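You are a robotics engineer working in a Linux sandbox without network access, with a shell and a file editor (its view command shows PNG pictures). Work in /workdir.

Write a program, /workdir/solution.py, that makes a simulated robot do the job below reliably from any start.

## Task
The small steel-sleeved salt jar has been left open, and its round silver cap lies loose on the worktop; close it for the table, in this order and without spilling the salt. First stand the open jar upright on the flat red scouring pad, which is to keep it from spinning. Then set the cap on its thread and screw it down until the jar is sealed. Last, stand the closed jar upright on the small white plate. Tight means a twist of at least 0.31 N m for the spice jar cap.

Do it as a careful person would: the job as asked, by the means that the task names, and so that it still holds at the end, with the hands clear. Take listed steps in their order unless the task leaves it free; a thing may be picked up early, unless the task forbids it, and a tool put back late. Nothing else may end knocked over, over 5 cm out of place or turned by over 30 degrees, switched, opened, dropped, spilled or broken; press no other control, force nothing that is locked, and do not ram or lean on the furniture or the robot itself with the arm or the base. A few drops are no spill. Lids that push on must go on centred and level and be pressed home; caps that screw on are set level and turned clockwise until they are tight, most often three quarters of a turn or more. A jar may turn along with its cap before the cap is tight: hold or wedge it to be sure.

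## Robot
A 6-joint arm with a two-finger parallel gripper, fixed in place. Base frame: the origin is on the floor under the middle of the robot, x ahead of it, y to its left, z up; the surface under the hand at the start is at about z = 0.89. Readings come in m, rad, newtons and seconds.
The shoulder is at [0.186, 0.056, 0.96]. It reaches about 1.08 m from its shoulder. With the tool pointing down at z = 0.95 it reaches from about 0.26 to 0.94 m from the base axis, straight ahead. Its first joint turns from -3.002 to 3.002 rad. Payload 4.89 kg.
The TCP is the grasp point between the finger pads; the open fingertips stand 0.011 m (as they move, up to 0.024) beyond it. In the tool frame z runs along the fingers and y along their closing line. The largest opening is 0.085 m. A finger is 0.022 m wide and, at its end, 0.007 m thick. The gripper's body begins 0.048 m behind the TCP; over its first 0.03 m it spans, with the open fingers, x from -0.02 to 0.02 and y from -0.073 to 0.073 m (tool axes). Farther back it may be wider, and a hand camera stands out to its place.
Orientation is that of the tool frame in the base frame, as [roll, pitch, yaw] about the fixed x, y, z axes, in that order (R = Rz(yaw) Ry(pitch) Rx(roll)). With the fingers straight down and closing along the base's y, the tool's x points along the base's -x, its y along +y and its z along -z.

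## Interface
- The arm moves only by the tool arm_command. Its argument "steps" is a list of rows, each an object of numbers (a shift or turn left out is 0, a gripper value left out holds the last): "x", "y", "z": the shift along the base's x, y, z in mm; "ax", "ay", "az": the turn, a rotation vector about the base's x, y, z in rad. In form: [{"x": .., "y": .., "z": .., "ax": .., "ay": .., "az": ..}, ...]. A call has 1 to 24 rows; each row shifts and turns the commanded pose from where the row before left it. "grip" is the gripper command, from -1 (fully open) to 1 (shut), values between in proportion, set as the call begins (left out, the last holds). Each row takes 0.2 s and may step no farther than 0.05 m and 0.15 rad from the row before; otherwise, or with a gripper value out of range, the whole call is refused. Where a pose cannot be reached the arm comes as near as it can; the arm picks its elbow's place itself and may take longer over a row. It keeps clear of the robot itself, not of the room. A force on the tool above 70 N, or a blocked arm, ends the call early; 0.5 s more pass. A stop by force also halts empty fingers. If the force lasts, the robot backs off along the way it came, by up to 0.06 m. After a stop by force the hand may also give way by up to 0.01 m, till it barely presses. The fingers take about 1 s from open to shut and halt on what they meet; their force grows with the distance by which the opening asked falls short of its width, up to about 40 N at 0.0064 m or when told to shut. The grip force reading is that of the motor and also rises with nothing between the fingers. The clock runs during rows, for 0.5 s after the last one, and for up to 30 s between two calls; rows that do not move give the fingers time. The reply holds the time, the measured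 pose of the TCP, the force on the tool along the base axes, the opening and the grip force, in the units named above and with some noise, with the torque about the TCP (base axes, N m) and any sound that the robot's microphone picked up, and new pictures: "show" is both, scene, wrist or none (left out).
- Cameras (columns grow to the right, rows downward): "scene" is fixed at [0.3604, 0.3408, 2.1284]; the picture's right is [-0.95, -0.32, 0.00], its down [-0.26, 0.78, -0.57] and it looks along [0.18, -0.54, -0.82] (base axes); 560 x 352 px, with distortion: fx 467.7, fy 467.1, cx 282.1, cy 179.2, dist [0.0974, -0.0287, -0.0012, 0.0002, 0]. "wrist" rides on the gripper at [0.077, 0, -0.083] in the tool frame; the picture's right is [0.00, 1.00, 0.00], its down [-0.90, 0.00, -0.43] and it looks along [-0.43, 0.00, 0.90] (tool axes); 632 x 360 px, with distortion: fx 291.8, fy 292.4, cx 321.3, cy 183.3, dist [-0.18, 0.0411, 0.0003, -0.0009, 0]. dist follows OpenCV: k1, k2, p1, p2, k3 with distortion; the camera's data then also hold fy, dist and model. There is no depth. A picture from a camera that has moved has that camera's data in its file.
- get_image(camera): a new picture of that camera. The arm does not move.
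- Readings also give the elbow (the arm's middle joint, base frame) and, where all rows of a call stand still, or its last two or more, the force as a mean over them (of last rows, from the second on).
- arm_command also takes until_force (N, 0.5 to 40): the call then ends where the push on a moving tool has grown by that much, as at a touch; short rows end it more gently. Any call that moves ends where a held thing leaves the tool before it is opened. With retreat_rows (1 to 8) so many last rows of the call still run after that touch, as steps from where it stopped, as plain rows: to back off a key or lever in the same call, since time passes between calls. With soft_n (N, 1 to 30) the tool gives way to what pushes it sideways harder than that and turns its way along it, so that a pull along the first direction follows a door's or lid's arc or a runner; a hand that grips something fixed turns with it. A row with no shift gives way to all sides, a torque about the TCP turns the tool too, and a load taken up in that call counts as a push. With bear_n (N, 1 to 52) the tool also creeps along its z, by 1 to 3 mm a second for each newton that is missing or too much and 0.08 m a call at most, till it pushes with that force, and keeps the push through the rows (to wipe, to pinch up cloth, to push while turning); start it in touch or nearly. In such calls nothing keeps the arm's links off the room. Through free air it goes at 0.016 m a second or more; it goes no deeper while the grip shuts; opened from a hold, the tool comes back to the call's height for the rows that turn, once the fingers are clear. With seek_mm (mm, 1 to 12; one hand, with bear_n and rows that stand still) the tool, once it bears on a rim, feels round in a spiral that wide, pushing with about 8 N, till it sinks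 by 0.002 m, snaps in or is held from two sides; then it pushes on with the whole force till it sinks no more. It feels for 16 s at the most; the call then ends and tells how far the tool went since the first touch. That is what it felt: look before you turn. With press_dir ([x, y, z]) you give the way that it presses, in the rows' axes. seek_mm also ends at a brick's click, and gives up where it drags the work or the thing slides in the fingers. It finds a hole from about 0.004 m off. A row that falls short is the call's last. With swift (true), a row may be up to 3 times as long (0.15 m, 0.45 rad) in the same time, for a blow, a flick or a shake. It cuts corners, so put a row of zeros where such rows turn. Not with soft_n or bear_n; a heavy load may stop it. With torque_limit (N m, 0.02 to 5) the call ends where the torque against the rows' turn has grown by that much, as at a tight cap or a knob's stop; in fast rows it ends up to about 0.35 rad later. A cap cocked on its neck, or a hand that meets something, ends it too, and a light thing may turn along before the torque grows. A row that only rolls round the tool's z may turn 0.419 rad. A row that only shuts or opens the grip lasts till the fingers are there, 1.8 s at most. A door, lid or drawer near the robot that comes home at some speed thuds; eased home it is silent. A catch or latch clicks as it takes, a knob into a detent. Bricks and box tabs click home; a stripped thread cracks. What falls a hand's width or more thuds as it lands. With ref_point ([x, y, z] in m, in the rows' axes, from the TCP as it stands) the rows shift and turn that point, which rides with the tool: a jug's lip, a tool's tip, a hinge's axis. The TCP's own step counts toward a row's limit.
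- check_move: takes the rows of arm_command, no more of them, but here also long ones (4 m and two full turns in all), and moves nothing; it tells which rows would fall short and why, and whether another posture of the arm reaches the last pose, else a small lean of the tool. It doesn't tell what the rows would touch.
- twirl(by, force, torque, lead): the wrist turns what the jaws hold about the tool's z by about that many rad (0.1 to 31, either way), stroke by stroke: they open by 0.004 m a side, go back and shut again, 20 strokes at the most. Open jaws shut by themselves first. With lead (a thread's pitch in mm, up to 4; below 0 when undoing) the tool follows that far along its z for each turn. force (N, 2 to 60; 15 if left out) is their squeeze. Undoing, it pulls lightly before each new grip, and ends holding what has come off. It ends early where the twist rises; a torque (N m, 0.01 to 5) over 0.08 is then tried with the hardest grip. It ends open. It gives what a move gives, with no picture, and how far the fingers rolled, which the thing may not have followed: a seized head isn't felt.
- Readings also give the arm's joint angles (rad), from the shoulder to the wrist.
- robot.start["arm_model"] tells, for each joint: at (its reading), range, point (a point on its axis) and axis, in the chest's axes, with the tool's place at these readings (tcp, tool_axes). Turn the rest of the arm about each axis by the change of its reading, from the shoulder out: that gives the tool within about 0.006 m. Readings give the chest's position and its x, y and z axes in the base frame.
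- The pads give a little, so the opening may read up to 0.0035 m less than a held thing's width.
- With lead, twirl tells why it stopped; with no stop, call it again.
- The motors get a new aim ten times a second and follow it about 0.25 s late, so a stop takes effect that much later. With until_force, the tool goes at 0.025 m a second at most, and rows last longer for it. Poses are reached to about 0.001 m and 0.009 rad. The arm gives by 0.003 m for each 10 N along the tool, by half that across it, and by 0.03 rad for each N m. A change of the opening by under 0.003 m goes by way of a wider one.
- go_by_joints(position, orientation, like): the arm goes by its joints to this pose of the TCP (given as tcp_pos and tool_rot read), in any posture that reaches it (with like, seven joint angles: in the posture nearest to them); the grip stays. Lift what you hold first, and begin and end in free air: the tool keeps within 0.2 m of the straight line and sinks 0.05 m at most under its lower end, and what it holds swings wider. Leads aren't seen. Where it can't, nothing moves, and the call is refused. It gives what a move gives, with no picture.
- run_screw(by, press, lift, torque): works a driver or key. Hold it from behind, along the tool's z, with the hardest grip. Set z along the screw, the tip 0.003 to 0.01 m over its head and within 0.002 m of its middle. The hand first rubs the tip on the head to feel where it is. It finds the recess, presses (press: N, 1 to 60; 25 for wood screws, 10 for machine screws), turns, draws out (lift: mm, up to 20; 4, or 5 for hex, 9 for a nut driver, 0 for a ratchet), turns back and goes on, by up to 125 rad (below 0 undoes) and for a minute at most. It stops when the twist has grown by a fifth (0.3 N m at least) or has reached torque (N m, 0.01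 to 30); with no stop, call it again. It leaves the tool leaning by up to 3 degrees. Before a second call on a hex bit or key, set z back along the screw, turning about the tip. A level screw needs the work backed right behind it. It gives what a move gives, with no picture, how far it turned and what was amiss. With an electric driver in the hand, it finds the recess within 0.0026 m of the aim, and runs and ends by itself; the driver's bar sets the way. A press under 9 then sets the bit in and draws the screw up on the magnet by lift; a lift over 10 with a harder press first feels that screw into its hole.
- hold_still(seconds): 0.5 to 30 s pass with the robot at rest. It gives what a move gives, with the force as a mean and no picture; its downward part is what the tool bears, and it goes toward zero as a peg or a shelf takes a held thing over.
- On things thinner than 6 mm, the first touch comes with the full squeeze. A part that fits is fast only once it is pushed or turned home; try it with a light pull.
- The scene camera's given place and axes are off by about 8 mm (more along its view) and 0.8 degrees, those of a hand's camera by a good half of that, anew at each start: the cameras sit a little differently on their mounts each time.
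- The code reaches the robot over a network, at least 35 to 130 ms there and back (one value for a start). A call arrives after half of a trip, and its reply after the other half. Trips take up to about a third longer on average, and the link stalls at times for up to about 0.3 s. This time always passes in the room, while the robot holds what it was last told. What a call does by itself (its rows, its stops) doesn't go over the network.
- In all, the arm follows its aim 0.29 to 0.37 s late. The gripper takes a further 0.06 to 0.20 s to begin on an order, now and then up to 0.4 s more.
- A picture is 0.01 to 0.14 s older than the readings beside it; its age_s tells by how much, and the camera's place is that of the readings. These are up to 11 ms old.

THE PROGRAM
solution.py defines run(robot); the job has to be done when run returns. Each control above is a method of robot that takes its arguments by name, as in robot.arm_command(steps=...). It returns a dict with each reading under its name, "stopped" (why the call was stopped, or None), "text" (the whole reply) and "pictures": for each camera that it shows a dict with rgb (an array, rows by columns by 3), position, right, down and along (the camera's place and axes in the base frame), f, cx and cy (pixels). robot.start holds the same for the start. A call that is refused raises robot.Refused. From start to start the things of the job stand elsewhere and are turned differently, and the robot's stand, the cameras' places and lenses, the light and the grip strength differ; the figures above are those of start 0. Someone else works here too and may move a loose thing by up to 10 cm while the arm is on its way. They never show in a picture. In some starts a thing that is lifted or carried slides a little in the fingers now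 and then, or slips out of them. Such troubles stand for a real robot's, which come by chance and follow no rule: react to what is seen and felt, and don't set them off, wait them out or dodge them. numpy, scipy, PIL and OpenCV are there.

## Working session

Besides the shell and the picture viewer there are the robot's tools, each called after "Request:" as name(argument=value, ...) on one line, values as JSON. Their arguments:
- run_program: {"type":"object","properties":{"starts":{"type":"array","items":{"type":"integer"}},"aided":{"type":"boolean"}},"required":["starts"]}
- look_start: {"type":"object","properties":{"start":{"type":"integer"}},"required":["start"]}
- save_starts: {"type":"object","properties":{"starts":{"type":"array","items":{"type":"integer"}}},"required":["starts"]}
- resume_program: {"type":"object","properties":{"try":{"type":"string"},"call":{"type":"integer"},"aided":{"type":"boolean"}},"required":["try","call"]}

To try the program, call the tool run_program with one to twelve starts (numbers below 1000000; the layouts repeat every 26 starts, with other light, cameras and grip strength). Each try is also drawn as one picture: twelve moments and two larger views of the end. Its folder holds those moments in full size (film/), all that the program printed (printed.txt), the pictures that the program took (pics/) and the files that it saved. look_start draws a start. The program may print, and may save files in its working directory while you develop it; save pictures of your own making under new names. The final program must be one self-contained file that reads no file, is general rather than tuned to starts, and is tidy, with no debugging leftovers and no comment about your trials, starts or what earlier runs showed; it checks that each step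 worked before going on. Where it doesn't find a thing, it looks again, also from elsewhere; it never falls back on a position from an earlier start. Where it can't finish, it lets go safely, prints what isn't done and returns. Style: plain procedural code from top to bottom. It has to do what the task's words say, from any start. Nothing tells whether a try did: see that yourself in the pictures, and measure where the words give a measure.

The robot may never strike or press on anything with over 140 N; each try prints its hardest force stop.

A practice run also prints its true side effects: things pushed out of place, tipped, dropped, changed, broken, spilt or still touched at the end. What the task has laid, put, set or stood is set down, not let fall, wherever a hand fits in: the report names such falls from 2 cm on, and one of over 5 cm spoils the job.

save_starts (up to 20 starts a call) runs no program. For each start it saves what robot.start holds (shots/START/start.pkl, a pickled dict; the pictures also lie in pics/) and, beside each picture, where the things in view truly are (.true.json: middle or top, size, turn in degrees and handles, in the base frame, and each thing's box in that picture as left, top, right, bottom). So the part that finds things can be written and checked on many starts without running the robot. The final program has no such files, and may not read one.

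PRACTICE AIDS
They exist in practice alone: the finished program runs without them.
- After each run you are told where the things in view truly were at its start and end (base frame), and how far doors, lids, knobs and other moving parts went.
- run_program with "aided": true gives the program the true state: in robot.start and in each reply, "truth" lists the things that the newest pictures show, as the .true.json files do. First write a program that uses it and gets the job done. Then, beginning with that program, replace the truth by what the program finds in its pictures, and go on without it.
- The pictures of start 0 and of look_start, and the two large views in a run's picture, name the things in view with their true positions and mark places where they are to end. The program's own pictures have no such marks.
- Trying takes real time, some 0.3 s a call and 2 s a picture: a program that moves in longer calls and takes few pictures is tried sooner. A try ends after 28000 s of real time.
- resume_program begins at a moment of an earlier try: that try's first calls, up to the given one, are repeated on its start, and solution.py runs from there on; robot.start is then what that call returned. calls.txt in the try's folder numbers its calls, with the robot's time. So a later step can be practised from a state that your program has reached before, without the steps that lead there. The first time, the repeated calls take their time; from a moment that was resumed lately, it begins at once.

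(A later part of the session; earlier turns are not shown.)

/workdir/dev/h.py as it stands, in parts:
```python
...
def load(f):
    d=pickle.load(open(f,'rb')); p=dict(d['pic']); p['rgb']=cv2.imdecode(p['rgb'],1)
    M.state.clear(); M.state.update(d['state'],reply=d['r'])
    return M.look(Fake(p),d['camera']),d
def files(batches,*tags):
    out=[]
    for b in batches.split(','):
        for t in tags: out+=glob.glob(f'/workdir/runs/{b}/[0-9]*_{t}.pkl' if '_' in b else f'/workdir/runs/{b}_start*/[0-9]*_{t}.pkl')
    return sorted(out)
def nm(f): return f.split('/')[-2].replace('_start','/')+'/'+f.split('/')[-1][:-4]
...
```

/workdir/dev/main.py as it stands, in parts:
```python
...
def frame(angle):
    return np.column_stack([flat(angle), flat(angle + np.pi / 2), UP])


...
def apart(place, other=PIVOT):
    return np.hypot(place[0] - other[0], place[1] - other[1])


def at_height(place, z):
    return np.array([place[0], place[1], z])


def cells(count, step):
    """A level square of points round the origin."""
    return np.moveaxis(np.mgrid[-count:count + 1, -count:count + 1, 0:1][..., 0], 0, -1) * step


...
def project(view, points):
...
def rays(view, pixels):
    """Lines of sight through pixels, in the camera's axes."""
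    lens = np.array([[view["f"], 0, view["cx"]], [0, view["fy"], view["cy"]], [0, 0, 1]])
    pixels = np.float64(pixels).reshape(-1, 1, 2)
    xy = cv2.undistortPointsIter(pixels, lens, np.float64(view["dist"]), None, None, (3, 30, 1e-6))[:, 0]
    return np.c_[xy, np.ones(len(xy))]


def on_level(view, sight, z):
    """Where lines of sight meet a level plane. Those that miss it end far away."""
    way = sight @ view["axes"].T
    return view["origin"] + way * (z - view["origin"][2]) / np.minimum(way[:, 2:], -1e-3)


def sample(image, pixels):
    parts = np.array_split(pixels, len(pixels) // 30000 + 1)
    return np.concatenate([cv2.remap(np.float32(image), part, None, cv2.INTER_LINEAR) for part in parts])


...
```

```bash
cd /workdir; python3 dev/sum.py 020; ls runs/020_start16; tail -60 runs/020_start16/log.txt | cut -c1-170
```

```text
020_start9 t=231.1 pics=51 ang=259.0 Gj Gc TQ18 TQ3 Gj
020_start14 t=184.6 pics=44 ang=256.0 Gj Gc TQ16 TQ3 Gj
020_start15 t=225.3 pics=51 ang=260.0 Gj Gc [92.2 bring_cap.m stopped in row 6: the held thing left the tool; the commande] Gc TQ17 TQ3 Gj
020_start16 t=134.2 pics=47 ang=None Gj
    >> Stopped, as the red pad wasn't found. Not done: stand the jar on the pad, screw the cap tight, stand the jar on the plate, take the hand away.
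020_start17 t=198.8 pics=47 ang=261.0 Gj Gc TQ17 TQ3 Gj
020_start18 t=252.7 pics=49 ang=261.0 Gj Gc [118.4 bring_cap.m stopped in row 4: the held thing left the tool; the commande] Gc TQ17 TQ3 Gj
020_start19 t=211.4 pics=46 ang=250.0 Gj Gc TQ17 TQ3 Gj
020_start20 t=217.4 pics=47 ang=261.0 Gj Gc TQ17 TQ3 Gj
020_start21 t=191.9 pics=43 ang=259.0 Gj Gc TQ17 TQ3 Gj
020_start22 t=202.7 pics=43 ang=261.0 Gj Gc TQ18 TQ3 Gj
020_start23 t=197.7 pics=43 ang=260.0 Gj Gc TQ17 TQ3 Gj
020_start24 t=230.8 pics=47 ang=258.0 Gj Gc [158.2 press_and_turn stopped in row 9: the held thing left the tool; the commande] TQ10 TQ3 Gj
01_find_worktop.pkl
02_clues.pkl
03_look_towards.pkl
04_calibrate.pkl
05_calibrate.pkl
06_calibrate.pkl
07_calibrate.pkl
08_clues.pkl
09_look_towards.pkl
10_look_towards.pkl
11_look_towards.pkl
12_sight_jar.pkl
13_take_jar.pkl
14_take_jar.pkl
15_take_jar.pkl
16_carry.pkl
17_carry.pkl
18_carry.pkl
19_carry.pkl
20_look_towards.pkl
21_clues.pkl
22_look_towards.pkl
23_look_towards.pkl
24_look_towards.pkl
25_look_towards.pkl
26_look_towards.pkl
27_look_towards.pkl
28_look_towards.pkl
29_look_towards.pkl
30_look_towards.pkl
31_look_towards.pkl
32_look_towards.pkl
33_look_towards.pkl
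34_look_towards.pkl
35_look_towards.pkl
36_look_towards.pkl
37_look_towards.pkl
38_look_towards.pkl
39_look_towards.pkl
40_look_towards.pkl
41_look_towards.pkl
42_look_towards.pkl
43_look_towards.pkl
44_look_towards.pkl
45_look_towards.pkl
46_look_towards.pkl
47_look_towards.pkl
calls.txt
film
film.png
log.txt
pics
printed.txt
solution.py
     find_pad  None 
83.0 look_towards.m n9 | 0.5638 0.1301 1.1192 | 0.247 1.526 | F 0.2 -0.1 0.0 Tz -0.01 w 0.0664 g 0.0 q7 -0.258 
  pic 29 look_towards wrist
     find_pad  None 
86.0 look_towards.m n10 | 0.3829 0.4076 1.1202 | 0.903 1.527 | F 0.2 0.9 0.3 Tz -0.01 w 0.0664 g 0.0 q7 -0.269 
  pic 30 look_towards wrist
     find_pad  None 
89.5 look_towards.m n13 | 0.5802 -0.0018 1.1201 | 0.001 1.016 | F -0.4 0.0 0.3 Tz 0.02 w 0.0664 g 0.0 q7 -0.305 
  pic 31 look_towards wrist
     find_pad  None 
92.0 look_towards.m n8 | 0.5161 -0.2484 1.1203 | -0.503 1.014 | F 0.7 0.1 -1.2 Tz -0.03 w 0.0664 g 0.0 q7 -0.295 
  pic 32 look_towards wrist
     find_pad  0.7519 -0.2366 2.1817 
93.8 look_towards.m n4 | 0.5532 -0.1668 1.1197 | -0.330 1.112 | F -0.3 0.4 0.3 Tz -0.02 w 0.0664 g 0.1 q7 -0.293 
  pic 33 look_towards wrist
     find_pad  None 
97.1 look_towards.m n12 | 0.5163 0.2475 1.1221 | 0.497 1.016 | F -0.8 -0.4 0.4 Tz -0.01 w 0.0664 g 0.1 q7 -0.302 
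  pic 34 look_towards wrist
     find_pad  None 
100.2 look_towards.m n11 | 0.5648 -0.1278 1.1159 | -0.244 1.012 | F 0.5 -0.9 0.2 Tz 0.02 w 0.0664 g 0.1 q7 -0.305 
  pic 35 look_towards wrist
     find_pad  None 
103.2 look_towards.m n10 | 0.3806 -0.4076 1.1214 | -0.899 1.012 | F -0.4 0.6 0.1 Tz 0.02 w 0.0664 g 0.0 q7 -0.307 
  pic 36 look_towards wrist
     find_pad  0.7523 -0.2370 2.1817 
106.0 look_towards.m n9 | 0.5517 -0.1677 1.1200 | -0.336 1.124 | F 0.6 0.8 -0.4 Tz -0.01 w 0.0664 g 0.0 q7 -0.291 
  pic 37 look_towards wrist
     find_pad  None 
108.8 look_towards.m n9 | 0.5665 0.1264 1.1218 | 0.255 1.009 | F -0.8 -0.2 0.2 Tz -0.02 w 0.0664 g 0.0 q7 -0.309 
  pic 38 look_towards wrist
     find_pad  None 
111.8 look_towards.m n10 | 0.3826 0.4093 1.1184 | 0.896 1.020 | F 0.0 0.1 0.0 Tz 0.01 w 0.0664 g 0.0 q7 -0.288 
  pic 39 look_towards wrist
     find_pad  None 
115.1 look_towards.m n12 | 0.4158 -0.0020 1.1203 | -0.001 1.550 | F -0.8 0.0 0.3 Tz -0.02 w 0.0664 g 0.0 q7 -0.4 
  pic 40 look_towards wrist
     find_pad  None 
117.3 look_towards.m n6 | 0.3784 -0.1721 1.1184 | -0.500 1.561 | F 0.6 0.3 -0.4 Tz 0.0 w 0.0664 g 0.0 q7 -0.377 
  pic 41 look_towards wrist
     find_pad  None 
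120.3 look_towards.m n10 | 0.3737 0.1734 1.1217 | 0.498 1.553 | F 0.8 -0.4 0.3 Tz -0.01 w 0.0664 g 0.1 q7 -0.38 
  pic 42 look_towards wrist
     find_pad  None 
122.9 look_towards.m n8 | 0.4124 -0.0895 1.1186 | -0.244 1.562 | F 0.3 -0.6 0.5 Tz -0.03 w 0.0664 g 0.0 q7 -0.386 
  pic 43 look_towards wrist
     find_pad  None 
125.3 look_towards.m n7 | 0.2809 -0.2808 1.1210 | -0.905 1.559 | F 0.1 0.5 0.8 Tz 0.0 w 0.0664 g 0.0 q7 -0.387 
  pic 44 look_towards wrist
     find_pad  0.7528 -0.2376 2.1817 
128.0 look_towards.m n9 | 0.5525 -0.1697 1.1197 | -0.333 1.112 | F -0.1 0.6 -0.3 Tz 0.01 w 0.0664 g 0.1 q7 -0.297 
  pic 45 look_towards wrist
     find_pad  None 
130.8 look_towards.m n9 | 0.4101 0.0860 1.1188 | 0.253 1.557 | F 0.3 1.1 0.0 Tz -0.01 w 0.0664 g 0.1 q7 -0.398 
  pic 46 look_towards wrist
     find_pad  None 
133.1 look_towards.m n7 | 0.2836 0.2807 1.1192 | 0.897 1.560 | F -0.7 -0.4 -0.1 Tz 0.0 w 0.0664 g 0.0 q7 -0.384 
  pic 47 look_towards wrist
     find_pad  None 
134.2 let_go.g n1 | 0.2840 0.2806 1.1193 | 0.896 1.561 | F -0.3 -1.2 0.1 Tz 0.01 w 0.0664 g 0.0 q7 -0.384 
mount 0.0079 -0.0035 0.0070 -0.0022 0.0016 -0.0046
```

```bash
cd /workdir; sed -n 450,485p dev/main.py; head -75 runs/020_start16/log.txt | cut -c1-150; cat dev/mk.py; cd runs/020_start16; python3 ../../dev/mk.py /tmp/a.jpg 2 19_carry.pkl 20_look_towards.pkl 32_look_towards.pkl 33_look_towards.pkl
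```

```text
    others = np.r_[plan[dark & (np.linalg.norm(plan, axis=-1) > 0.04)], [UP]]
    hand = np.array([(ahead, side * width, 0) for side in (-1, 1)
                     for ahead, width in ((0.012, 0.038), (-0.012, 0.044), (-0.027, 0.062), (-0.05, 0.066))])
    headings = slant_heading(jar) + np.radians([-5, 0, -10, 5, -15, 10, -20, 15, -25, 20])
    room = [np.linalg.norm(others[:, None] - hand @ frame(heading).T, axis=-1).min() for heading in headings]
    return headings[np.argmax(np.minimum(room, 0.014))]


# Looking about

def look_towards(robot, place):
    """Looks at a place from above, or from afar where the hand has no room over it."""
    rise(robot)
    heading = bearing(place)
    reach = np.clip(apart(place) - 0.02, 0.36, 0.52)
    dip = np.clip(np.radians(110) - np.arctan2(apart(place) - reach + 0.09, 0.29), np.radians(58), DOWN)
    move(robot, at_height(PIVOT + reach * flat(heading), 1.12), heading, dip, within=0.01)
    return look(robot)


def outlooks(robot, reaches):
    """Wrist pictures of one part of the worktop after another."""
    for reach in reaches:
        for turn in (0.0, -0.5, 0.5, -0.25, -0.9, 0.25, 0.9):
            yield look_towards(robot, PIVOT + reach * flat(state["inward"] + turn))


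def locate(robot, name, finder, *guesses):
    """Finds a thing from nearby: where it is expected, where the scene camera sees it, or by a search."""
    def clues():
        yield from guesses
        yield finder(look(robot, "scene"), None)
        for view in outlooks(robot, (0.55, 0.8, 0.38)):
            yield finder(view, None)

    for clue in clues():
1.5 find_worktop.m n4 | 0.4298 0.0012 1.1897 | -0.001 1.569 | F -0.5 -0.4 0.8 Tz 0.02 w 0.085 g 0.0 q7 -0.368 
    T jar 0.894 -0.157 0.938 19.0 0
    T pad 0.752 -0.236 0.895 -54.0 0
    T plate 0.389 -0.616 0.900 -178.0 0
    T cap 0.540 -0.180 0.897 -90.0 0
  pic 1 find_worktop wrist
     find_front_edge  0.0000 0.3000 
  pic 2 clues scene
     find_pad  0.7525 -0.2463 2.1817 
4.5 look_towards.m n7 | 0.5485 -0.1750 1.1214 | -0.342 1.110 | F -1.0 0.7 0.1 Tz 0.02 w 0.085 g 0.0 q7 -0.302 
  pic 3 look_towards wrist
     find_pad  0.7525 -0.2463 2.1817 
  pic 4 calibrate wrist
8.0 calibrate.m n12 | 0.6192 -0.2623 1.0783 | 0.892 1.573 | F -0.2 0.0 0.1 Tz 0.01 w 0.085 g 0.0 q7 -1.548 
  pic 5 calibrate wrist
11.3 calibrate.m n12 | 0.6397 -0.2507 1.0006 | -0.403 1.568 | F 0.3 0.1 0.3 Tz -0.03 w 0.085 g 0.1 q7 -0.218 
    T pcorn 0.933 -0.233 0.938 -90.0 0
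  pic 6 calibrate wrist
15.0 calibrate.m n14 | 0.6376 -0.2269 1.0811 | -1.911 1.571 | F -0.3 0.1 0.2 Tz 0.06 w 0.085 g 0.0 q7 1.318 
  pic 7 calibrate wrist
     find_pad  0.7525 -0.2463 2.1817 
     find_pad  0.7625 -0.2403 2.1817 
     find_pad  0.7525 -0.2463 2.1817 
     find_pad  0.7465 -0.2363 2.1817 
  pic 8 clues scene
     find CAP 0.5415 -0.1914 0.8900 fit 0.57
19.8 look_towards.m n14 | 0.5219 -0.1832 1.1189 | -0.379 1.559 | F -0.1 0.3 -0.5 Tz 0.0 w 0.085 g 0.1 q7 -0.276 
  pic 9 look_towards wrist
     find CAP 0.5400 -0.1796 0.8900 fit 0.63
21.9 look_towards.m n5 | 0.5525 -0.1690 1.1204 | -0.333 1.115 | F 0.5 -0.5 0.3 Tz 0.03 w 0.085 g 0.1 q7 -0.295 
  pic 10 look_towards wrist
     find_pad  0.7515 -0.2361 2.1900 
24.0 look_towards.m n6 | 0.5822 0.0007 1.1207 | 0.008 1.013 | F 0.0 0.0 -0.8 Tz 0.0 w 0.085 g 0.0 q7 -0.304 
  pic 11 look_towards wrist
     find JAR 0.8973 -0.1591 0.8900 fit 0.65
26.5 sight_jar.m n6 | 0.6789 -0.1175 1.0590 | -0.194 0.873 | F 1.0 0.2 0.3 Tz -0.04 w 0.085 g 0.0 q7 -0.216 
  pic 12 sight_jar wrist
     find JAR 0.8963 -0.1578 0.8900 fit 0.67
     clear_heading  -0.2738 
28.2 take_jar.g n1 | 0.6788 -0.1173 1.0590 | -0.194 0.873 | F -0.8 -0.2 0.2 Tz 0.0 w 0.0611 g 0.1 q7 -0.216 
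30.1 take_jar.m n5 | 0.7994 -0.1315 1.0127 | -0.272 0.735 | F -0.4 0.4 0.8 Tz 0.01 w 0.0611 g 0.1 q7 -0.073 
  pic 13 take_jar wrist
     find JAR 0.8945 -0.1573 0.8900 fit 0.75
31.9 take_jar.m n4 | 0.8469 -0.1436 0.9641 | -0.271 0.733 | F 0.6 0.8 -0.5 Tz 0.0 w 0.0611 g 0.1 q7 -0.066 
  pic 14 take_jar wrist
     find JAR 0.8938 -0.1564 0.8900 fit 0.60
34.2 take_jar.m n5 | 0.8865 -0.1554 0.9533 | -0.271 0.735 | F -0.1 -0.2 -0.7 Tz 0.05 w 0.0611 g 0.0 q7 -0.063 
  pic 15 take_jar wrist
     find JAR 0.8923 -0.1561 0.8900 fit 0.69
36.8 take_jar.g n1 | 0.8864 -0.1554 0.9534 | -0.279 0.735 | F 1.3 0.5 2.2 Tz 0.01 w 0.0474 g 23.9 q7 -0.061 
38.7 carry.m n6 | 0.8873 -0.1545 0.9777 | -0.279 0.733 | F 0.2 -0.8 -1.7 Tz -0.02 w 0.0474 g 24.2 q7 -0.054 
41.2 carry.m n7 | 0.8485 -0.1436 0.9774 | -0.279 0.733 | F -0.3 -0.9 -2.2 Tz 0.0 w 0.0474 g 23.6 q7 -0.059 
    T jar 0.856 -0.146 0.962 19.0 1
  pic 16 carry wrist
     find_held JAR 0.0059 0.0000 -0.0639 fit 0.58
     find_pad  None 
45.0 carry.m n10 | 0.7847 -0.1446 0.9776 | -0.192 0.730 | F 0.4 0.1 -1.1 Tz -0.04 w 0.0474 g 23.4 q7 -0.169 
    T jar 0.792 -0.146 0.962 24.0 1
  pic 17 carry wrist
     find_held JAR 0.0059 0.0000 -0.0639 fit 0.62
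     find_pad  0.7515 -0.2361 2.1900 
48.2 carry.m n8 | 0.7451 -0.1783 0.9782 | -0.252 0.735 | F 0.2 -0.6 -1.7 Tz 0.05 w 0.0474 g 23.7 q7 -0.176 
    T jar 0.753 -0.180 0.963 20.0 0
  pic 18 carry wrist
     find_held JAR 0.0059 0.0000 -0.0639 fit 0.44
     find_pad  0.7515 -0.2361 2.1900 
51.4 carry.m n8 | 0.7075 -0.2095 0.9782 | -0.310 0.735 | F 0.5 0.0 -1.0 Tz -0.01 w 0.0474 g 24.1 q7 -0.187 
    T jar 0.715 -0.212 0.963 17.0 0
  pic 19 carry wrist
     find_held JAR 0.0059 0.0000 -0.0639 fit 0.57
     find_pad  0.7515 -0.2361 2.1900 
53.0 set_down.m n3 | 0.7070 -0.2091 0.9713 | -0.310 0.735 | F 0.0 0.2 -1.5 Tz 0.04 w 0.0474 g 23.6 q7 -0.187 
55.4 set_down.t n17 | 0.7062 -0.2091 0.9621 | -0.311 0.737 | F 0.1 0.4 -1.3 Tz -0.05 w 0.0474 g 23.9 q7 -0.187 stopped in row 9: the force on the tool
56.7 back_off.g n1 | 0.7062 -0.2091 0.9623 | -0.310 0.735 | F 0.2 -0.4 0.2 Tz -0.01 w 0.0664 g 0.1 q7 -0.187 
58.0 back_off.m n3 | 0.6645 -0.1936 0.9875 | -0.320 0.726 | F 0.6 0.0 0.0 Tz -0.02 w 0.0664 g 0.3 q7 -0.195 
import sys,pickle,cv2,numpy as np
out=sys.argv[1]; cols=int(sys.argv[2]); ims=[]
for f in sys.argv[3:]:
    if f.endswith('.pkl'):
        a=pickle.load(open(f,'rb'))['pic']['rgb']
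        if a.ndim<3: a=cv2.imdecode(a,1)
        a=a[:,:,::-1]
    else: a=cv2.imread(f)
    b=np.zeros((360,632,3),np.uint8); 
    if a.shape[0]>360 or a.shape[1]>632: 
        k=min(360/a.shape[0],632/a.shape[1]); a=cv2.resize(a,None,fx=k,fy=k,interpolation=cv2.INTER_AREA)[:360,:632]
    b[:a.shape[0],:a.shape[1]]=a
    cv2.putText(b,'/'.join(f.split('/')[-2:])[-40:],(3,14),0,0.45,(0,0,255),1)
    ims.append(b)
while len(ims)%cols: ims.append(np.zeros_like(ims[0]))
cv2.imwrite(out,np.vstack([np.hstack(ims[i:i+cols]) for i in range(0,len(ims),cols)]),[1,92])
```

View /tmp/a.jpg

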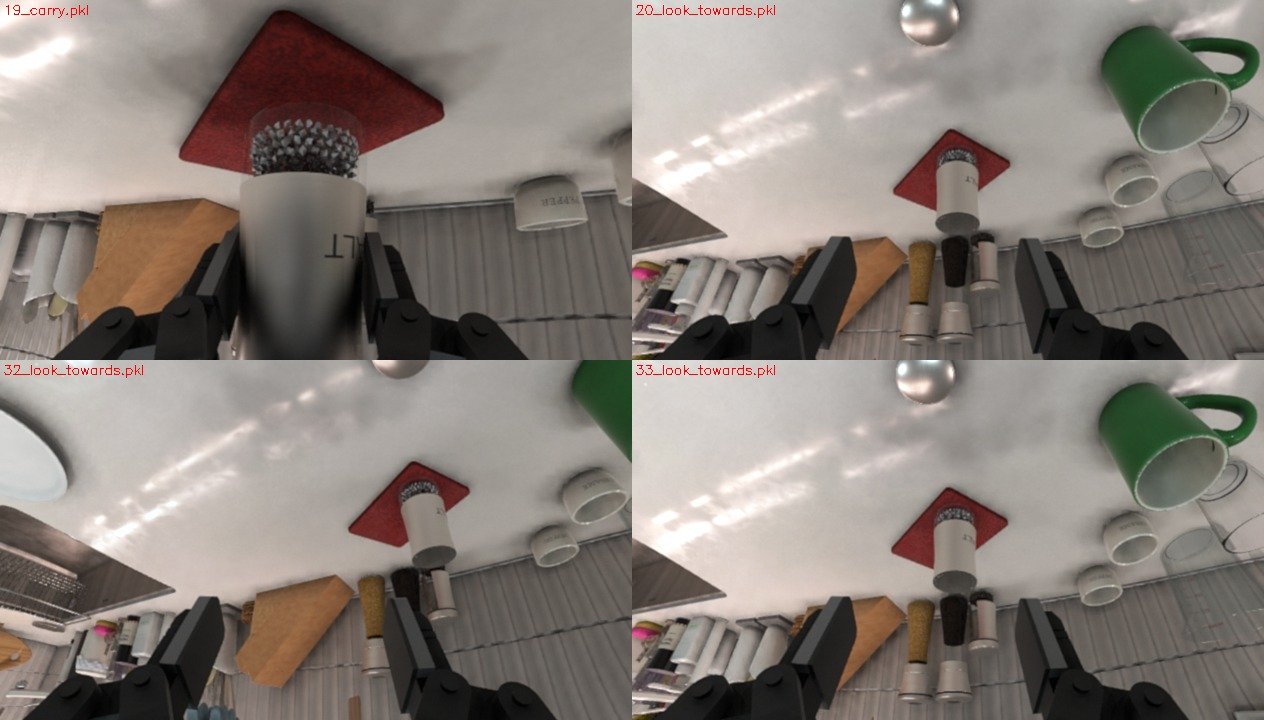

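```bash
cd /workdir/dev; cat > pf.py <<'E'
from h import *
def fitpad(view,near=None):
    if near is None:
        count,_,stats,middles=cv2.connectedComponentsWithStats(view["red"])
        if count<2: return None,0
        near=M.on_level(view,M.rays(view,middles[1+stats[1:,4].argmax()]),M.PAD_TOP)[0]*M.LEVEL
    plan,votes=M.cells(100,0.002),1.2*view["red"]-0.2*view["clear"]
    votes=np.minimum(*(M.sample(votes,M.project(view,plan+M.at_height(near,z))) for z in(M.WORKTOP+.002,M.PAD_TOP-.002)))
    yaws=near[2]+np.arange(0,np.pi,np.pi/36)
    shapes=[np.all(np.abs(M.cells(46,0.002)@M.frame(y))[...,:2]<M.PAD_HALF,-1) for y in yaws]
    fits=np.array([cv2.filter2D(votes,-1,np.float32(s/s.sum())) for s in shapes])
    t,r,c=np.unravel_index(fits.argmax(),fits.shape)
    return M.at_height(near+plan[r,c],yaws[t]),fits.max()
if __name__=='__main__':
  good=[];bad=[]
  for f in files('020','look_towards','clues'):
    v,d=load(f)
    if 'pad' not in d['T']: continue
    p,fit=fitpad(v)
    if p is None: continue
    e=M.apart(p,d['T']['pad']['centre'])
    on='jar' in d['T'] and M.apart(d['T']['jar']['centre'],d['T']['pad']['centre'])<0.08
    (good if e<0.06 else bad).append((round(float(fit),2),round(e*1000),on,nm(f)))
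  good.sort(); bad.sort(reverse=True)
  print(len(good)); [print(g) for g in good[:45]]; print(bad[:12])
E
python3 pf.py
```

```text
151
(0.01, 10, np.False_, '020/19/45_look_towards')
(0.01, 33, np.True_, '020/19/33_look_towards')
(0.02, 41, np.True_, '020/16/40_look_towards')
(0.07, 1, np.False_, '020/22/11_look_towards')
(0.08, 3, np.True_, '020/16/42_look_towards')
(0.11, 1, np.True_, '020/16/23_look_towards')
(0.17, 5, np.False_, '020/9/03_look_towards')
(0.18, 4, np.True_, '020/15/36_look_towards')
(0.19, 2, np.True_, '020/15/35_look_towards')
(0.2, 0, np.True_, '020/16/24_look_towards')
(0.2, 27, np.False_, '020/15/50_look_towards')
(0.2, 30, np.False_, '020/9/02_clues')
(0.21, 2, np.False_, '020/21/42_look_towards')
(0.21, 2, np.True_, '020/23/32_look_towards')
(0.22, 27, np.True_, '020/15/37_look_towards')
(0.23, 2, np.True_, '020/21/29_look_towards')
(0.26, 3, np.True_, '020/16/41_look_towards')
(0.29, 4, np.True_, '020/24/36_look_towards')
(0.3, 1, np.True_, '020/16/26_look_towards')
(0.3, 1, np.True_, '020/16/46_look_towards')
(0.3, 2, np.False_, '020/9/11_look_towards')
(0.33, 2, np.True_, '020/16/31_look_towards')
(0.34, 1, np.True_, '020/16/35_look_towards')
(0.35, 3, np.True_, '020/16/38_look_towards')
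(0.37, 1, np.True_, '020/16/43_look_towards')
(0.37, 2, np.True_, '020/14/24_look_towards')
(0.37, 2, np.True_, '020/17/29_look_towards')
(0.37, 2, np.True_, '020/20/28_look_towards')
(0.37, 3, np.True_, '020/9/31_look_towards')
(0.38, 0, np.True_, '020/16/33_look_towards')
(0.38, 1, np.True_, '020/16/20_look_towards')
(0.38, 1, np.True_, '020/16/28_look_towards')
(0.38, 1, np.True_, '020/16/29_look_towards')
(0.38, 1, np.True_, '020/16/37_look_towards')
(0.38, 1, np.True_, '020/16/45_look_towards')
(0.39, 1, np.True_, '020/16/22_look_towards')
(0.39, 28, np.True_, '020/15/34_clues')
(0.4, 2, np.False_, '020/20/09_look_towards')
(0.41, 2, np.True_, '020/14/31_look_towards')
(0.43, 2, np.True_, '020/15/24_look_towards')
(0.43, 2, np.True_, '020/15/29_look_towards')
(0.43, 2, np.True_, '020/18/38_look_towards')
(0.43, 6, np.False_, '020/9/04_look_towards')
(0.45, 1, np.True_, '020/15/22_look_towards')
(0.45, 1, np.True_, '020/15/27_look_towards')
[(0.14, 2400, np.False_, '020/9/50_look_towards'), (0.11, 2493, np.True_, '020/9/37_look_towards'), (0.1, 2290, np.False_, '020/20/46_look_towards')]
```

```bash
cd /workdir/dev; cat > rm.py <<'E'
from h import *
ims=[]
for f in sys.argv[1:]:
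    v,d=load('/workdir/runs/'+f+'.pkl'); a=np.zeros((360,632,3),np.uint8); r=v['rgb'][:,:,::-1]; a[:r.shape[0],:r.shape[1]]=r
    b=a.copy(); m=np.zeros((360,632),bool); m[:r.shape[0],:r.shape[1]]=v['red']>0; b[m]=(0,255,0)
    ims.append(np.hstack([a,b]))
cv2.imwrite('/tmp/a.jpg',np.vstack(ims))
E
python3 rm.py 020_start9/02_clues 020_start9/03_look_towards 020_start9/04_look_towards; head -30 ../runs/020_start9/log.txt | cut -c1-120
```

```text
2.3 find_worktop.m n8 | 0.4297 -0.0002 1.1901 | -0.001 1.571 | F -0.3 -0.6 0.2 Tz 0.0 w 0.0851 g 0.1 q7 -0.37 
    T jar 1.019 -0.105 0.938 143.0 0
    T pad 0.423 -0.173 0.895 47.0 0
    T plate 0.690 -0.538 0.900 -139.0 0
    T cap 0.590 -0.130 0.897 -90.0 0
  pic 1 find_worktop wrist
     find_front_edge  0.0000 0.3500 
  pic 2 clues scene
     find_pad  None 
5.0 look_towards.m n6 | 0.5807 -0.0003 1.1203 | -0.001 1.526 | F 1.3 0.2 0.2 Tz 0.02 w 0.0851 g 0.1 q7 -0.267 
  pic 3 look_towards wrist
     find_pad  None 
7.6 look_towards.m n8 | 0.5160 -0.2497 1.1198 | -0.494 1.531 | F 0.1 0.0 0.1 Tz 0.0 w 0.0851 g 0.1 q7 -0.272 
  pic 4 look_towards wrist
     find_pad  0.4234 -0.1788 0.8727 
9.6 look_towards.m n5 | 0.4051 -0.1697 1.1201 | -0.466 1.554 | F -0.5 -0.9 -1.5 Tz -0.02 w 0.0851 g 0.1 q7 -0.353 
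  pic 5 look_towards wrist
     find_pad  0.4234 -0.1788 0.8727 
  pic 6 calibrate wrist
13.1 calibrate.m n12 | 0.4105 -0.1931 1.0808 | 0.847 1.568 | F 0.0 0.2 -0.6 Tz -0.01 w 0.0851 g 0.0 q7 -1.695 
  pic 7 calibrate wrist
16.4 calibrate.m n12 | 0.4329 -0.1833 1.0005 | -0.456 1.580 | F -0.4 -0.2 0.4 Tz -0.01 w 0.0851 g 0.0 q7 -0.326 
  pic 8 calibrate wrist
20.1 calibrate.m n14 | 0.4322 -0.1599 1.0801 | -1.959 1.564 | F -0.3 -0.4 0.5 Tz -0.04 w 0.0851 g 0.1 q7 1.22 
  pic 9 calibrate wrist
     find_pad  0.4234 -0.1788 0.8727 
     find_pad  0.4234 -0.1788 0.8727 
     find_pad  0.4234 -0.1788 0.8727 
     find_pad  0.4194 -0.1708 0.8727 
  pic 10 clues scene
```

View /tmp/a.jpg

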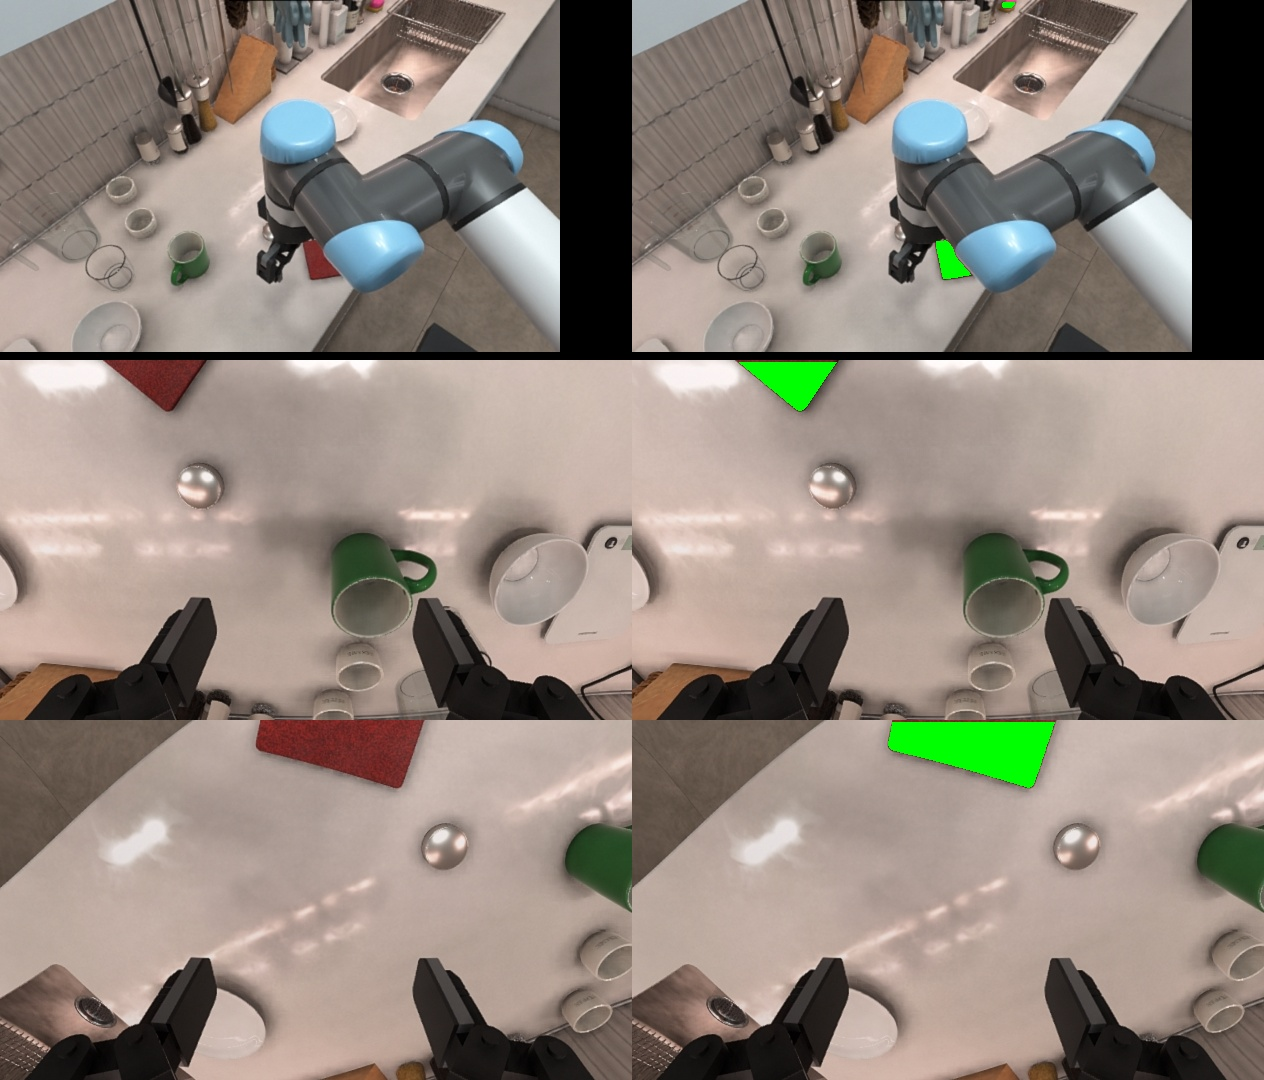

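```bash
cd /workdir; grep -n -A32 'start_thread' runs/020_start19/log.txt | cut -c1-190 | head -60; echo; grep -B8 -A28 'left the tool' runs/020_start24/log.txt | cut -c1-190
```

```text
138:123.4 start_thread.t n14 | 0.3920 -0.3012 1.0238 | 1.550 1.573 | F 0.4 1.1 0.5 Tz 0.03 w 0.0498 g 33.6 q7 -2.59 stopped in row 7: the force on the tool changed by as much as was aske
139:128.9 start_thread n24 | 0.3922 -0.3021 1.0207 | -1.547 1.569 | F -0.9 -0.5 7.2 Tz 0.02 w 0.0498 g 33.8 q7 0.508 
140:130.8 start_thread.g n1 | 0.3922 -0.3019 1.0209 | -1.548 1.567 | F 0.3 -0.5 0.4 Tz -0.01 w 0.0667 g 0.0 q7 0.51 
141-132.1 tighten.m n3 | 0.3915 -0.3026 1.0485 | -1.548 1.575 | F -0.2 0.1 -0.3 Tz 0.04 w 0.0667 g 0.2 q7 0.503 
142-133.2 tighten.m n2 | 0.3929 -0.3017 1.0545 | -1.549 1.566 | F -0.5 -1.1 -0.7 Tz 0.0 w 0.0667 g 0.0 q7 0.511 
143-138.7 tighten.m n24 | 0.3927 -0.3015 1.0563 | 1.252 1.571 | F 0.4 -0.4 0.2 Tz 0.0 w 0.0667 g 0.2 q7 -2.29 
144-139.6 tighten.m n1 | 0.3927 -0.3015 1.0564 | 1.250 1.571 | F 0.4 -0.6 0.3 Tz 0.0 w 0.0667 g 0.0 q7 -2.288 
145-    T jar 0.392 -0.302 0.947 59.0 0
146-    T pad 0.394 -0.302 0.894 108.0 0
147-    T cap 0.392 -0.302 1.004 102.0 0
148-  pic 31 tighten wrist
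149-     find CAP 0.3920 -0.3019 0.9960 fit 0.83
150-141.5 tighten.g n1 | 0.3927 -0.3015 1.0564 | 1.250 1.571 | F 0.0 -0.9 -1.1 Tz 0.01 w 0.0303 g 0.0 q7 -2.288 
151-142.8 tighten.m n3 | 0.3919 -0.3012 1.0417 | 1.250 1.571 | F 0.0 -0.9 -1.0 Tz 0.02 w 0.0303 g 0.0 q7 -2.288 
152-143.9 tighten.m n2 | 0.3919 -0.3023 1.0416 | 1.250 1.571 | F -0.1 -0.9 -0.4 Tz 0.03 w 0.0303 g 0.1 q7 -2.293 
153-146.0 tighten.t n12 | 0.3922 -0.3025 1.0342 | 1.250 1.571 | F -0.4 0.6 1.7 Tz -0.02 w 0.0303 g 0.6 q7 -2.292 stopped in row 8: the force on the tool changed by as much as was aske
154-147.7 press_and_turn n5 | 0.3923 -0.3029 1.0322 | 1.250 1.574 | F -1.9 4.9 43.6 Tz -0.03 w 0.0323 g 6.8 q7 -2.292 
155-151.8 press_and_turn n24 | 0.3944 -0.3042 1.0320 | -0.306 1.569 | F 0.2 0.2 5.3 Tz 0.0 w 0.0307 g 0.9 q7 -0.731 stopped in row 17: the torque grew by the amount asked; the commanded 
156-153.5 press_and_turn n5 | 0.3946 -0.3047 1.0313 | -0.305 1.564 | F -0.4 4.6 43.4 Tz -0.03 w 0.0322 g 6.6 q7 -0.731 
157-154.4 press_and_turn n8 | 0.3955 -0.3051 1.0322 | -0.311 1.567 | F -1.4 0.6 3.0 Tz -0.01 w 0.0303 g 0.4 q7 -0.726 stopped in row 3: the torque grew by the amount asked; the commanded p
158-155.8 tighten n3 | 0.3967 -0.3053 1.0661 | -0.312 1.564 | F 0.8 -0.5 -0.6 Tz -0.01 w 0.0303 g 0.1 q7 -0.721 
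159-157.2 tighten.g n1 | 0.3967 -0.3054 1.0663 | -0.313 1.566 | F -0.5 -0.4 0.2 Tz -0.01 w 0.0663 g 0.0 q7 -0.721 
160-    T jar 0.394 -0.306 0.947 57.0 0
161-    T pad 0.395 -0.303 0.894 107.0 0
162-    T cap 0.394 -0.306 1.003 10.0 0
163-  pic 32 clues scene
164-     find PLATE 0.5207 -0.6502 0.8900 fit 0.76
165-160.2 look_towards.m n9 | 0.3587 -0.4245 1.1189 | -0.954 1.023 | F 0.2 0.1 0.0 Tz 0.0 w 0.0663 g 0.1 q7 -0.305 
166-  pic 33 look_towards wrist
167-     find PLATE 0.5297 -0.6486 0.8900 fit 0.68
168-163.1 sight_jar.m n10 | 0.4366 -0.1904 1.0596 | -1.913 0.868 | F 0.3 -0.3 0.1 Tz 0.03 w 0.0663 g 0.0 q7 1.475 
169-  pic 34 sight_jar wrist
170-     find JAR 0.3947 -0.3056 0.8990 fit 0.75
171-     clear_heading  -1.7502 
172-164.4 take_jar.g n1 | 0.4366 -0.1905 1.0597 | -1.921 0.869 | F 0.5 -0.3 0.2 Tz 0.0 w 0.0612 g 0.1 q7 1.485 

    T pad 0.382 -0.406 0.894 55.0 0
    T cap 0.382 -0.410 1.004 93.0 0
  pic 33 tighten wrist
     find CAP 0.3820 -0.4097 0.9960 fit 0.76
149.8 tighten.g n1 | 0.3820 -0.4086 1.0542 | 1.096 1.573 | F -0.2 0.1 -0.3 Tz 0.0 w 0.0307 g 0.1 q7 -2.258 
151.2 tighten.m n3 | 0.3823 -0.4104 1.0410 | 1.096 1.573 | F 0.1 -0.3 -0.5 Tz 0.0 w 0.0307 g 0.1 q7 -2.26 
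153.3 tighten.t n12 | 0.3817 -0.4098 1.0339 | 1.096 1.573 | F -0.2 0.3 0.3 Tz -0.02 w 0.0307 g 0.0 q7 -2.26 stopped in row 8: the force on the tool changed by as much as was aske
156.0 press_and_turn n5 | 0.3812 -0.4107 1.0324 | 1.097 1.575 | F -2.2 5.0 45.1 Tz 0.01 w 0.0307 g 6.0 q7 -2.264 
158.2 press_and_turn n24 | 0.3821 -0.4103 1.0323 | 0.456 1.573 | F 0.2 -1.2 3.3 Tz -0.06 w 0.0298 g 0.0 q7 -1.62 stopped in row 9: the held thing left the tool; the commanded pose is 
159.6 tighten n3 | 0.3816 -0.4097 1.0677 | 0.468 1.573 | F 0.2 -0.1 0.6 Tz 0.01 w 0.0297 g 0.2 q7 -1.632 
161.2 tighten.g n1 | 0.3816 -0.4097 1.0679 | 0.467 1.573 | F 0.3 0.6 -0.5 Tz -0.04 w 0.0658 g 0.1 q7 -1.632 
162.3 tighten.m n2 | 0.3817 -0.4098 1.0539 | 0.467 1.573 | F -0.5 0.1 0.1 Tz 0.05 w 0.0658 g 0.0 q7 -1.632 
164.5 tighten.m n7 | 0.3818 -0.4097 1.0540 | 1.095 1.573 | F 0.3 -0.6 0.3 Tz -0.02 w 0.0658 g 0.2 q7 -2.26 
    T jar 0.383 -0.412 0.947 62.0 0
    T pad 0.383 -0.407 0.894 55.0 0
    T cap 0.383 -0.412 1.003 56.0 0
  pic 34 tighten wrist
     find CAP 0.3824 -0.4119 0.9960 fit 0.75
166.9 tighten.g n1 | 0.3818 -0.4097 1.0540 | 1.095 1.573 | F 0.4 -0.5 0.8 Tz 0.0 w 0.0295 g 0.0 q7 -2.26 
168.3 tighten.m n3 | 0.3824 -0.4124 1.0409 | 1.095 1.573 | F 0.1 0.0 0.2 Tz -0.02 w 0.0295 g 0.1 q7 -2.26 
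170.6 tighten.t n12 | 0.3826 -0.4123 1.0333 | 1.095 1.573 | F 0.0 0.1 1.6 Tz -0.02 w 0.0295 g 0.4 q7 -2.26 stopped in row 9: the force on the tool changed by as much as was aske
172.4 press_and_turn n5 | 0.3825 -0.4129 1.0319 | 1.095 1.569 | F -0.6 3.1 44.1 Tz 0.02 w 0.0318 g 6.8 q7 -2.262 
175.1 press_and_turn n24 | 0.3831 -0.4136 1.0319 | 0.231 1.571 | F 0.0 0.4 3.9 Tz -0.08 w 0.0301 g 0.4 q7 -1.396 stopped in row 10: the torque grew by the amount asked; the commanded 
176.9 press_and_turn n5 | 0.3831 -0.4144 1.0312 | 0.232 1.568 | F -1.2 4.2 45.1 Tz -0.01 w 0.0315 g 6.1 q7 -1.4 
178.0 press_and_turn n8 | 0.3838 -0.4149 1.0320 | 0.222 1.569 | F -0.6 0.2 3.9 Tz 0.01 w 0.03 g 0.7 q7 -1.388 stopped in row 3: the torque grew by the amount asked; the commanded p
180.0 tighten n3 | 0.3837 -0.4149 1.0665 | 0.224 1.567 | F 0.2 0.2 0.1 Tz 0.0 w 0.03 g 0.0 q7 -1.389 
181.6 tighten.g n1 | 0.3837 -0.4149 1.0665 | 0.224 1.567 | F -0.1 0.5 0.3 Tz 0.01 w 0.066 g 0.0 q7 -1.389 
    T jar 0.384 -0.415 0.947 62.0 0
    T pad 0.383 -0.409 0.894 55.0 0
    T cap 0.384 -0.415 1.003 5.0 0
  pic 35 clues scene
     find PLATE 0.6084 -0.5458 0.8900 fit 0.79
185.1 look_towards.m n11 | 0.4292 -0.3670 1.1210 | -0.779 1.051 | F -0.3 0.2 -0.5 Tz 0.01 w 0.066 g 0.1 q7 -0.302 
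  pic 36 look_towards wrist
     find PLATE 0.6078 -0.5342 0.8900 fit 0.57
187.9 sight_jar.m n9 | 0.4000 -0.2959 1.0607 | -1.703 0.871 | F 0.0 0.1 -0.2 Tz 0.01 w 0.066 g 0.0 q7 0.846 
  pic 37 sight_jar wrist
```

```bash
cd /workdir; for s in 15 18; do grep -B5 -A12 'left the tool' runs/020_start$s/log.txt | cut -c1-170; echo; done; sed -n 1,400p runs/020_start19/calls.txt | grep -n -i -A1 'torque' | cut -c1-300 | head
```

```text
83.7 take_cap.m n4 | 0.5878 -0.1287 0.9134 | -0.269 1.569 | F -0.3 0.4 -0.2 Tz -0.03 w 0.0663 g 0.0 q7 -0.222 
84.9 take_cap.m n2 | 0.5896 -0.1297 0.9132 | -0.269 1.576 | F 0.0 0.2 0.8 Tz 0.03 w 0.0663 g 0.1 q7 -0.218 
87.2 take_cap.g n1 | 0.5896 -0.1296 0.9135 | -0.269 1.576 | F 0.7 -0.1 0.2 Tz 0.0 w 0.05 g 37.8 q7 -0.218 
88.4 bring_cap.m n2 | 0.5896 -0.1299 0.9333 | -0.269 1.576 | F 0.4 0.5 -0.3 Tz -0.04 w 0.05 g 37.8 q7 -0.218 
89.6 bring_cap.m n2 | 0.5895 -0.1299 0.9333 | -0.269 1.569 | F -0.3 0.1 -0.6 Tz -0.01 w 0.05 g 37.8 q7 -0.222 
92.2 bring_cap.m n6 | 0.5903 -0.1282 1.0334 | -0.271 1.569 | F -0.3 -0.5 -0.1 Tz 0.0 w 0.0 g 30.7 q7 -0.218 stopped in row 6: the held thing left the tool; the commanded 
94.0 start_thread.g n1 | 0.5903 -0.1282 1.0335 | -0.271 1.569 | F -0.7 0.5 -0.6 Tz -0.02 w 0.0658 g 0.1 q7 -0.218 
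95.2 rise.m n2 | 0.5890 -0.1281 1.0595 | -0.271 1.567 | F 0.1 0.2 0.5 Tz 0.01 w 0.0658 g 0.2 q7 -0.22 
97.0 look_towards.m n5 | 0.5625 -0.1336 1.1200 | -0.262 1.144 | F -0.3 -0.1 0.6 Tz -0.03 w 0.0658 g 0.1 q7 -0.293 
    T cap 0.588 -0.130 0.897 -93.0 0
  pic 27 look_towards wrist
     find_pad  0.7515 -0.1832 2.2460 
98.9 sight_jar.m n4 | 0.5447 -0.1203 1.0610 | -0.238 0.873 | F -1.1 -0.4 -1.2 Tz -0.01 w 0.0658 g 0.0 q7 -0.318 
  pic 28 sight_jar wrist
     find JAR 0.7226 -0.1658 0.8990 fit 0.76
     clear_heading  -0.4197 
101.4 look_towards.m n7 | 0.5669 -0.1224 1.1191 | -0.241 1.545 | F -0.1 0.4 -0.6 Tz -0.02 w 0.0658 g 0.0 q7 -0.257 
  pic 29 look_towards wrist

110.3 take_cap.m n4 | 0.5897 -0.1820 0.9147 | 1.571 1.575 | F -0.5 0.4 0.4 Tz -0.01 w 0.0664 g 0.1 q7 -2.143 
111.5 take_cap.m n2 | 0.5896 -0.1803 0.9120 | 1.571 1.575 | F 0.1 0.2 -0.6 Tz 0.0 w 0.0664 g 0.1 q7 -2.14 
112.7 take_cap.m n2 | 0.5906 -0.1801 0.9133 | 1.571 1.566 | F 0.2 0.6 -0.6 Tz -0.03 w 0.0664 g 0.1 q7 -2.14 
115.0 take_cap.g n1 | 0.5906 -0.1801 0.9135 | 1.571 1.566 | F 0.5 0.1 -0.9 Tz 0.06 w 0.0503 g 39.0 q7 -2.14 
116.2 bring_cap.m n2 | 0.5906 -0.1801 0.9328 | 1.571 1.568 | F 0.5 -0.2 -0.8 Tz 0.02 w 0.0503 g 38.3 q7 -2.14 
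118.4 bring_cap.m n4 | 0.5608 -0.2213 0.9340 | 1.572 1.574 | F 0.3 -0.4 0.3 Tz 0.0 w 0.0 g 30.8 q7 -2.236 stopped in row 4: the held thing left the tool; the commanded po
120.5 start_thread.g n1 | 0.5608 -0.2213 0.9340 | 1.572 1.574 | F 0.4 -0.9 0.2 Tz 0.0 w 0.0656 g 0.0 q7 -2.236 
122.3 rise.m n5 | 0.5592 -0.2228 1.0590 | 1.571 1.569 | F 0.6 -0.7 -0.1 Tz -0.05 w 0.0656 g 0.1 q7 -2.239 
127.3 look_towards.m n21 | 0.4495 -0.3435 1.1206 | -0.723 1.558 | F -0.1 -0.5 0.3 Tz -0.02 w 0.0656 g 0.2 q7 -0.264 
    T cap 0.573 -0.205 0.897 -86.0 0
  pic 30 look_towards wrist
     find_pad  0.4629 -0.3582 0.7521 
130.4 sight_jar.m n10 | 0.4456 -0.2401 1.0601 | -1.440 0.871 | F -0.3 0.2 -0.2 Tz -0.01 w 0.0656 g 0.1 q7 0.71 
  pic 31 sight_jar wrist
     find JAR 0.4631 -0.3600 0.8990 fit 0.81
     clear_heading  -1.0857 
133.8 look_towards.m n12 | 0.5355 -0.2108 1.1196 | -0.413 1.538 | F -0.5 0.3 -0.4 Tz 0.04 w 0.0656 g 0.0 q7 -0.271 
  pic 32 look_towards wrist
```

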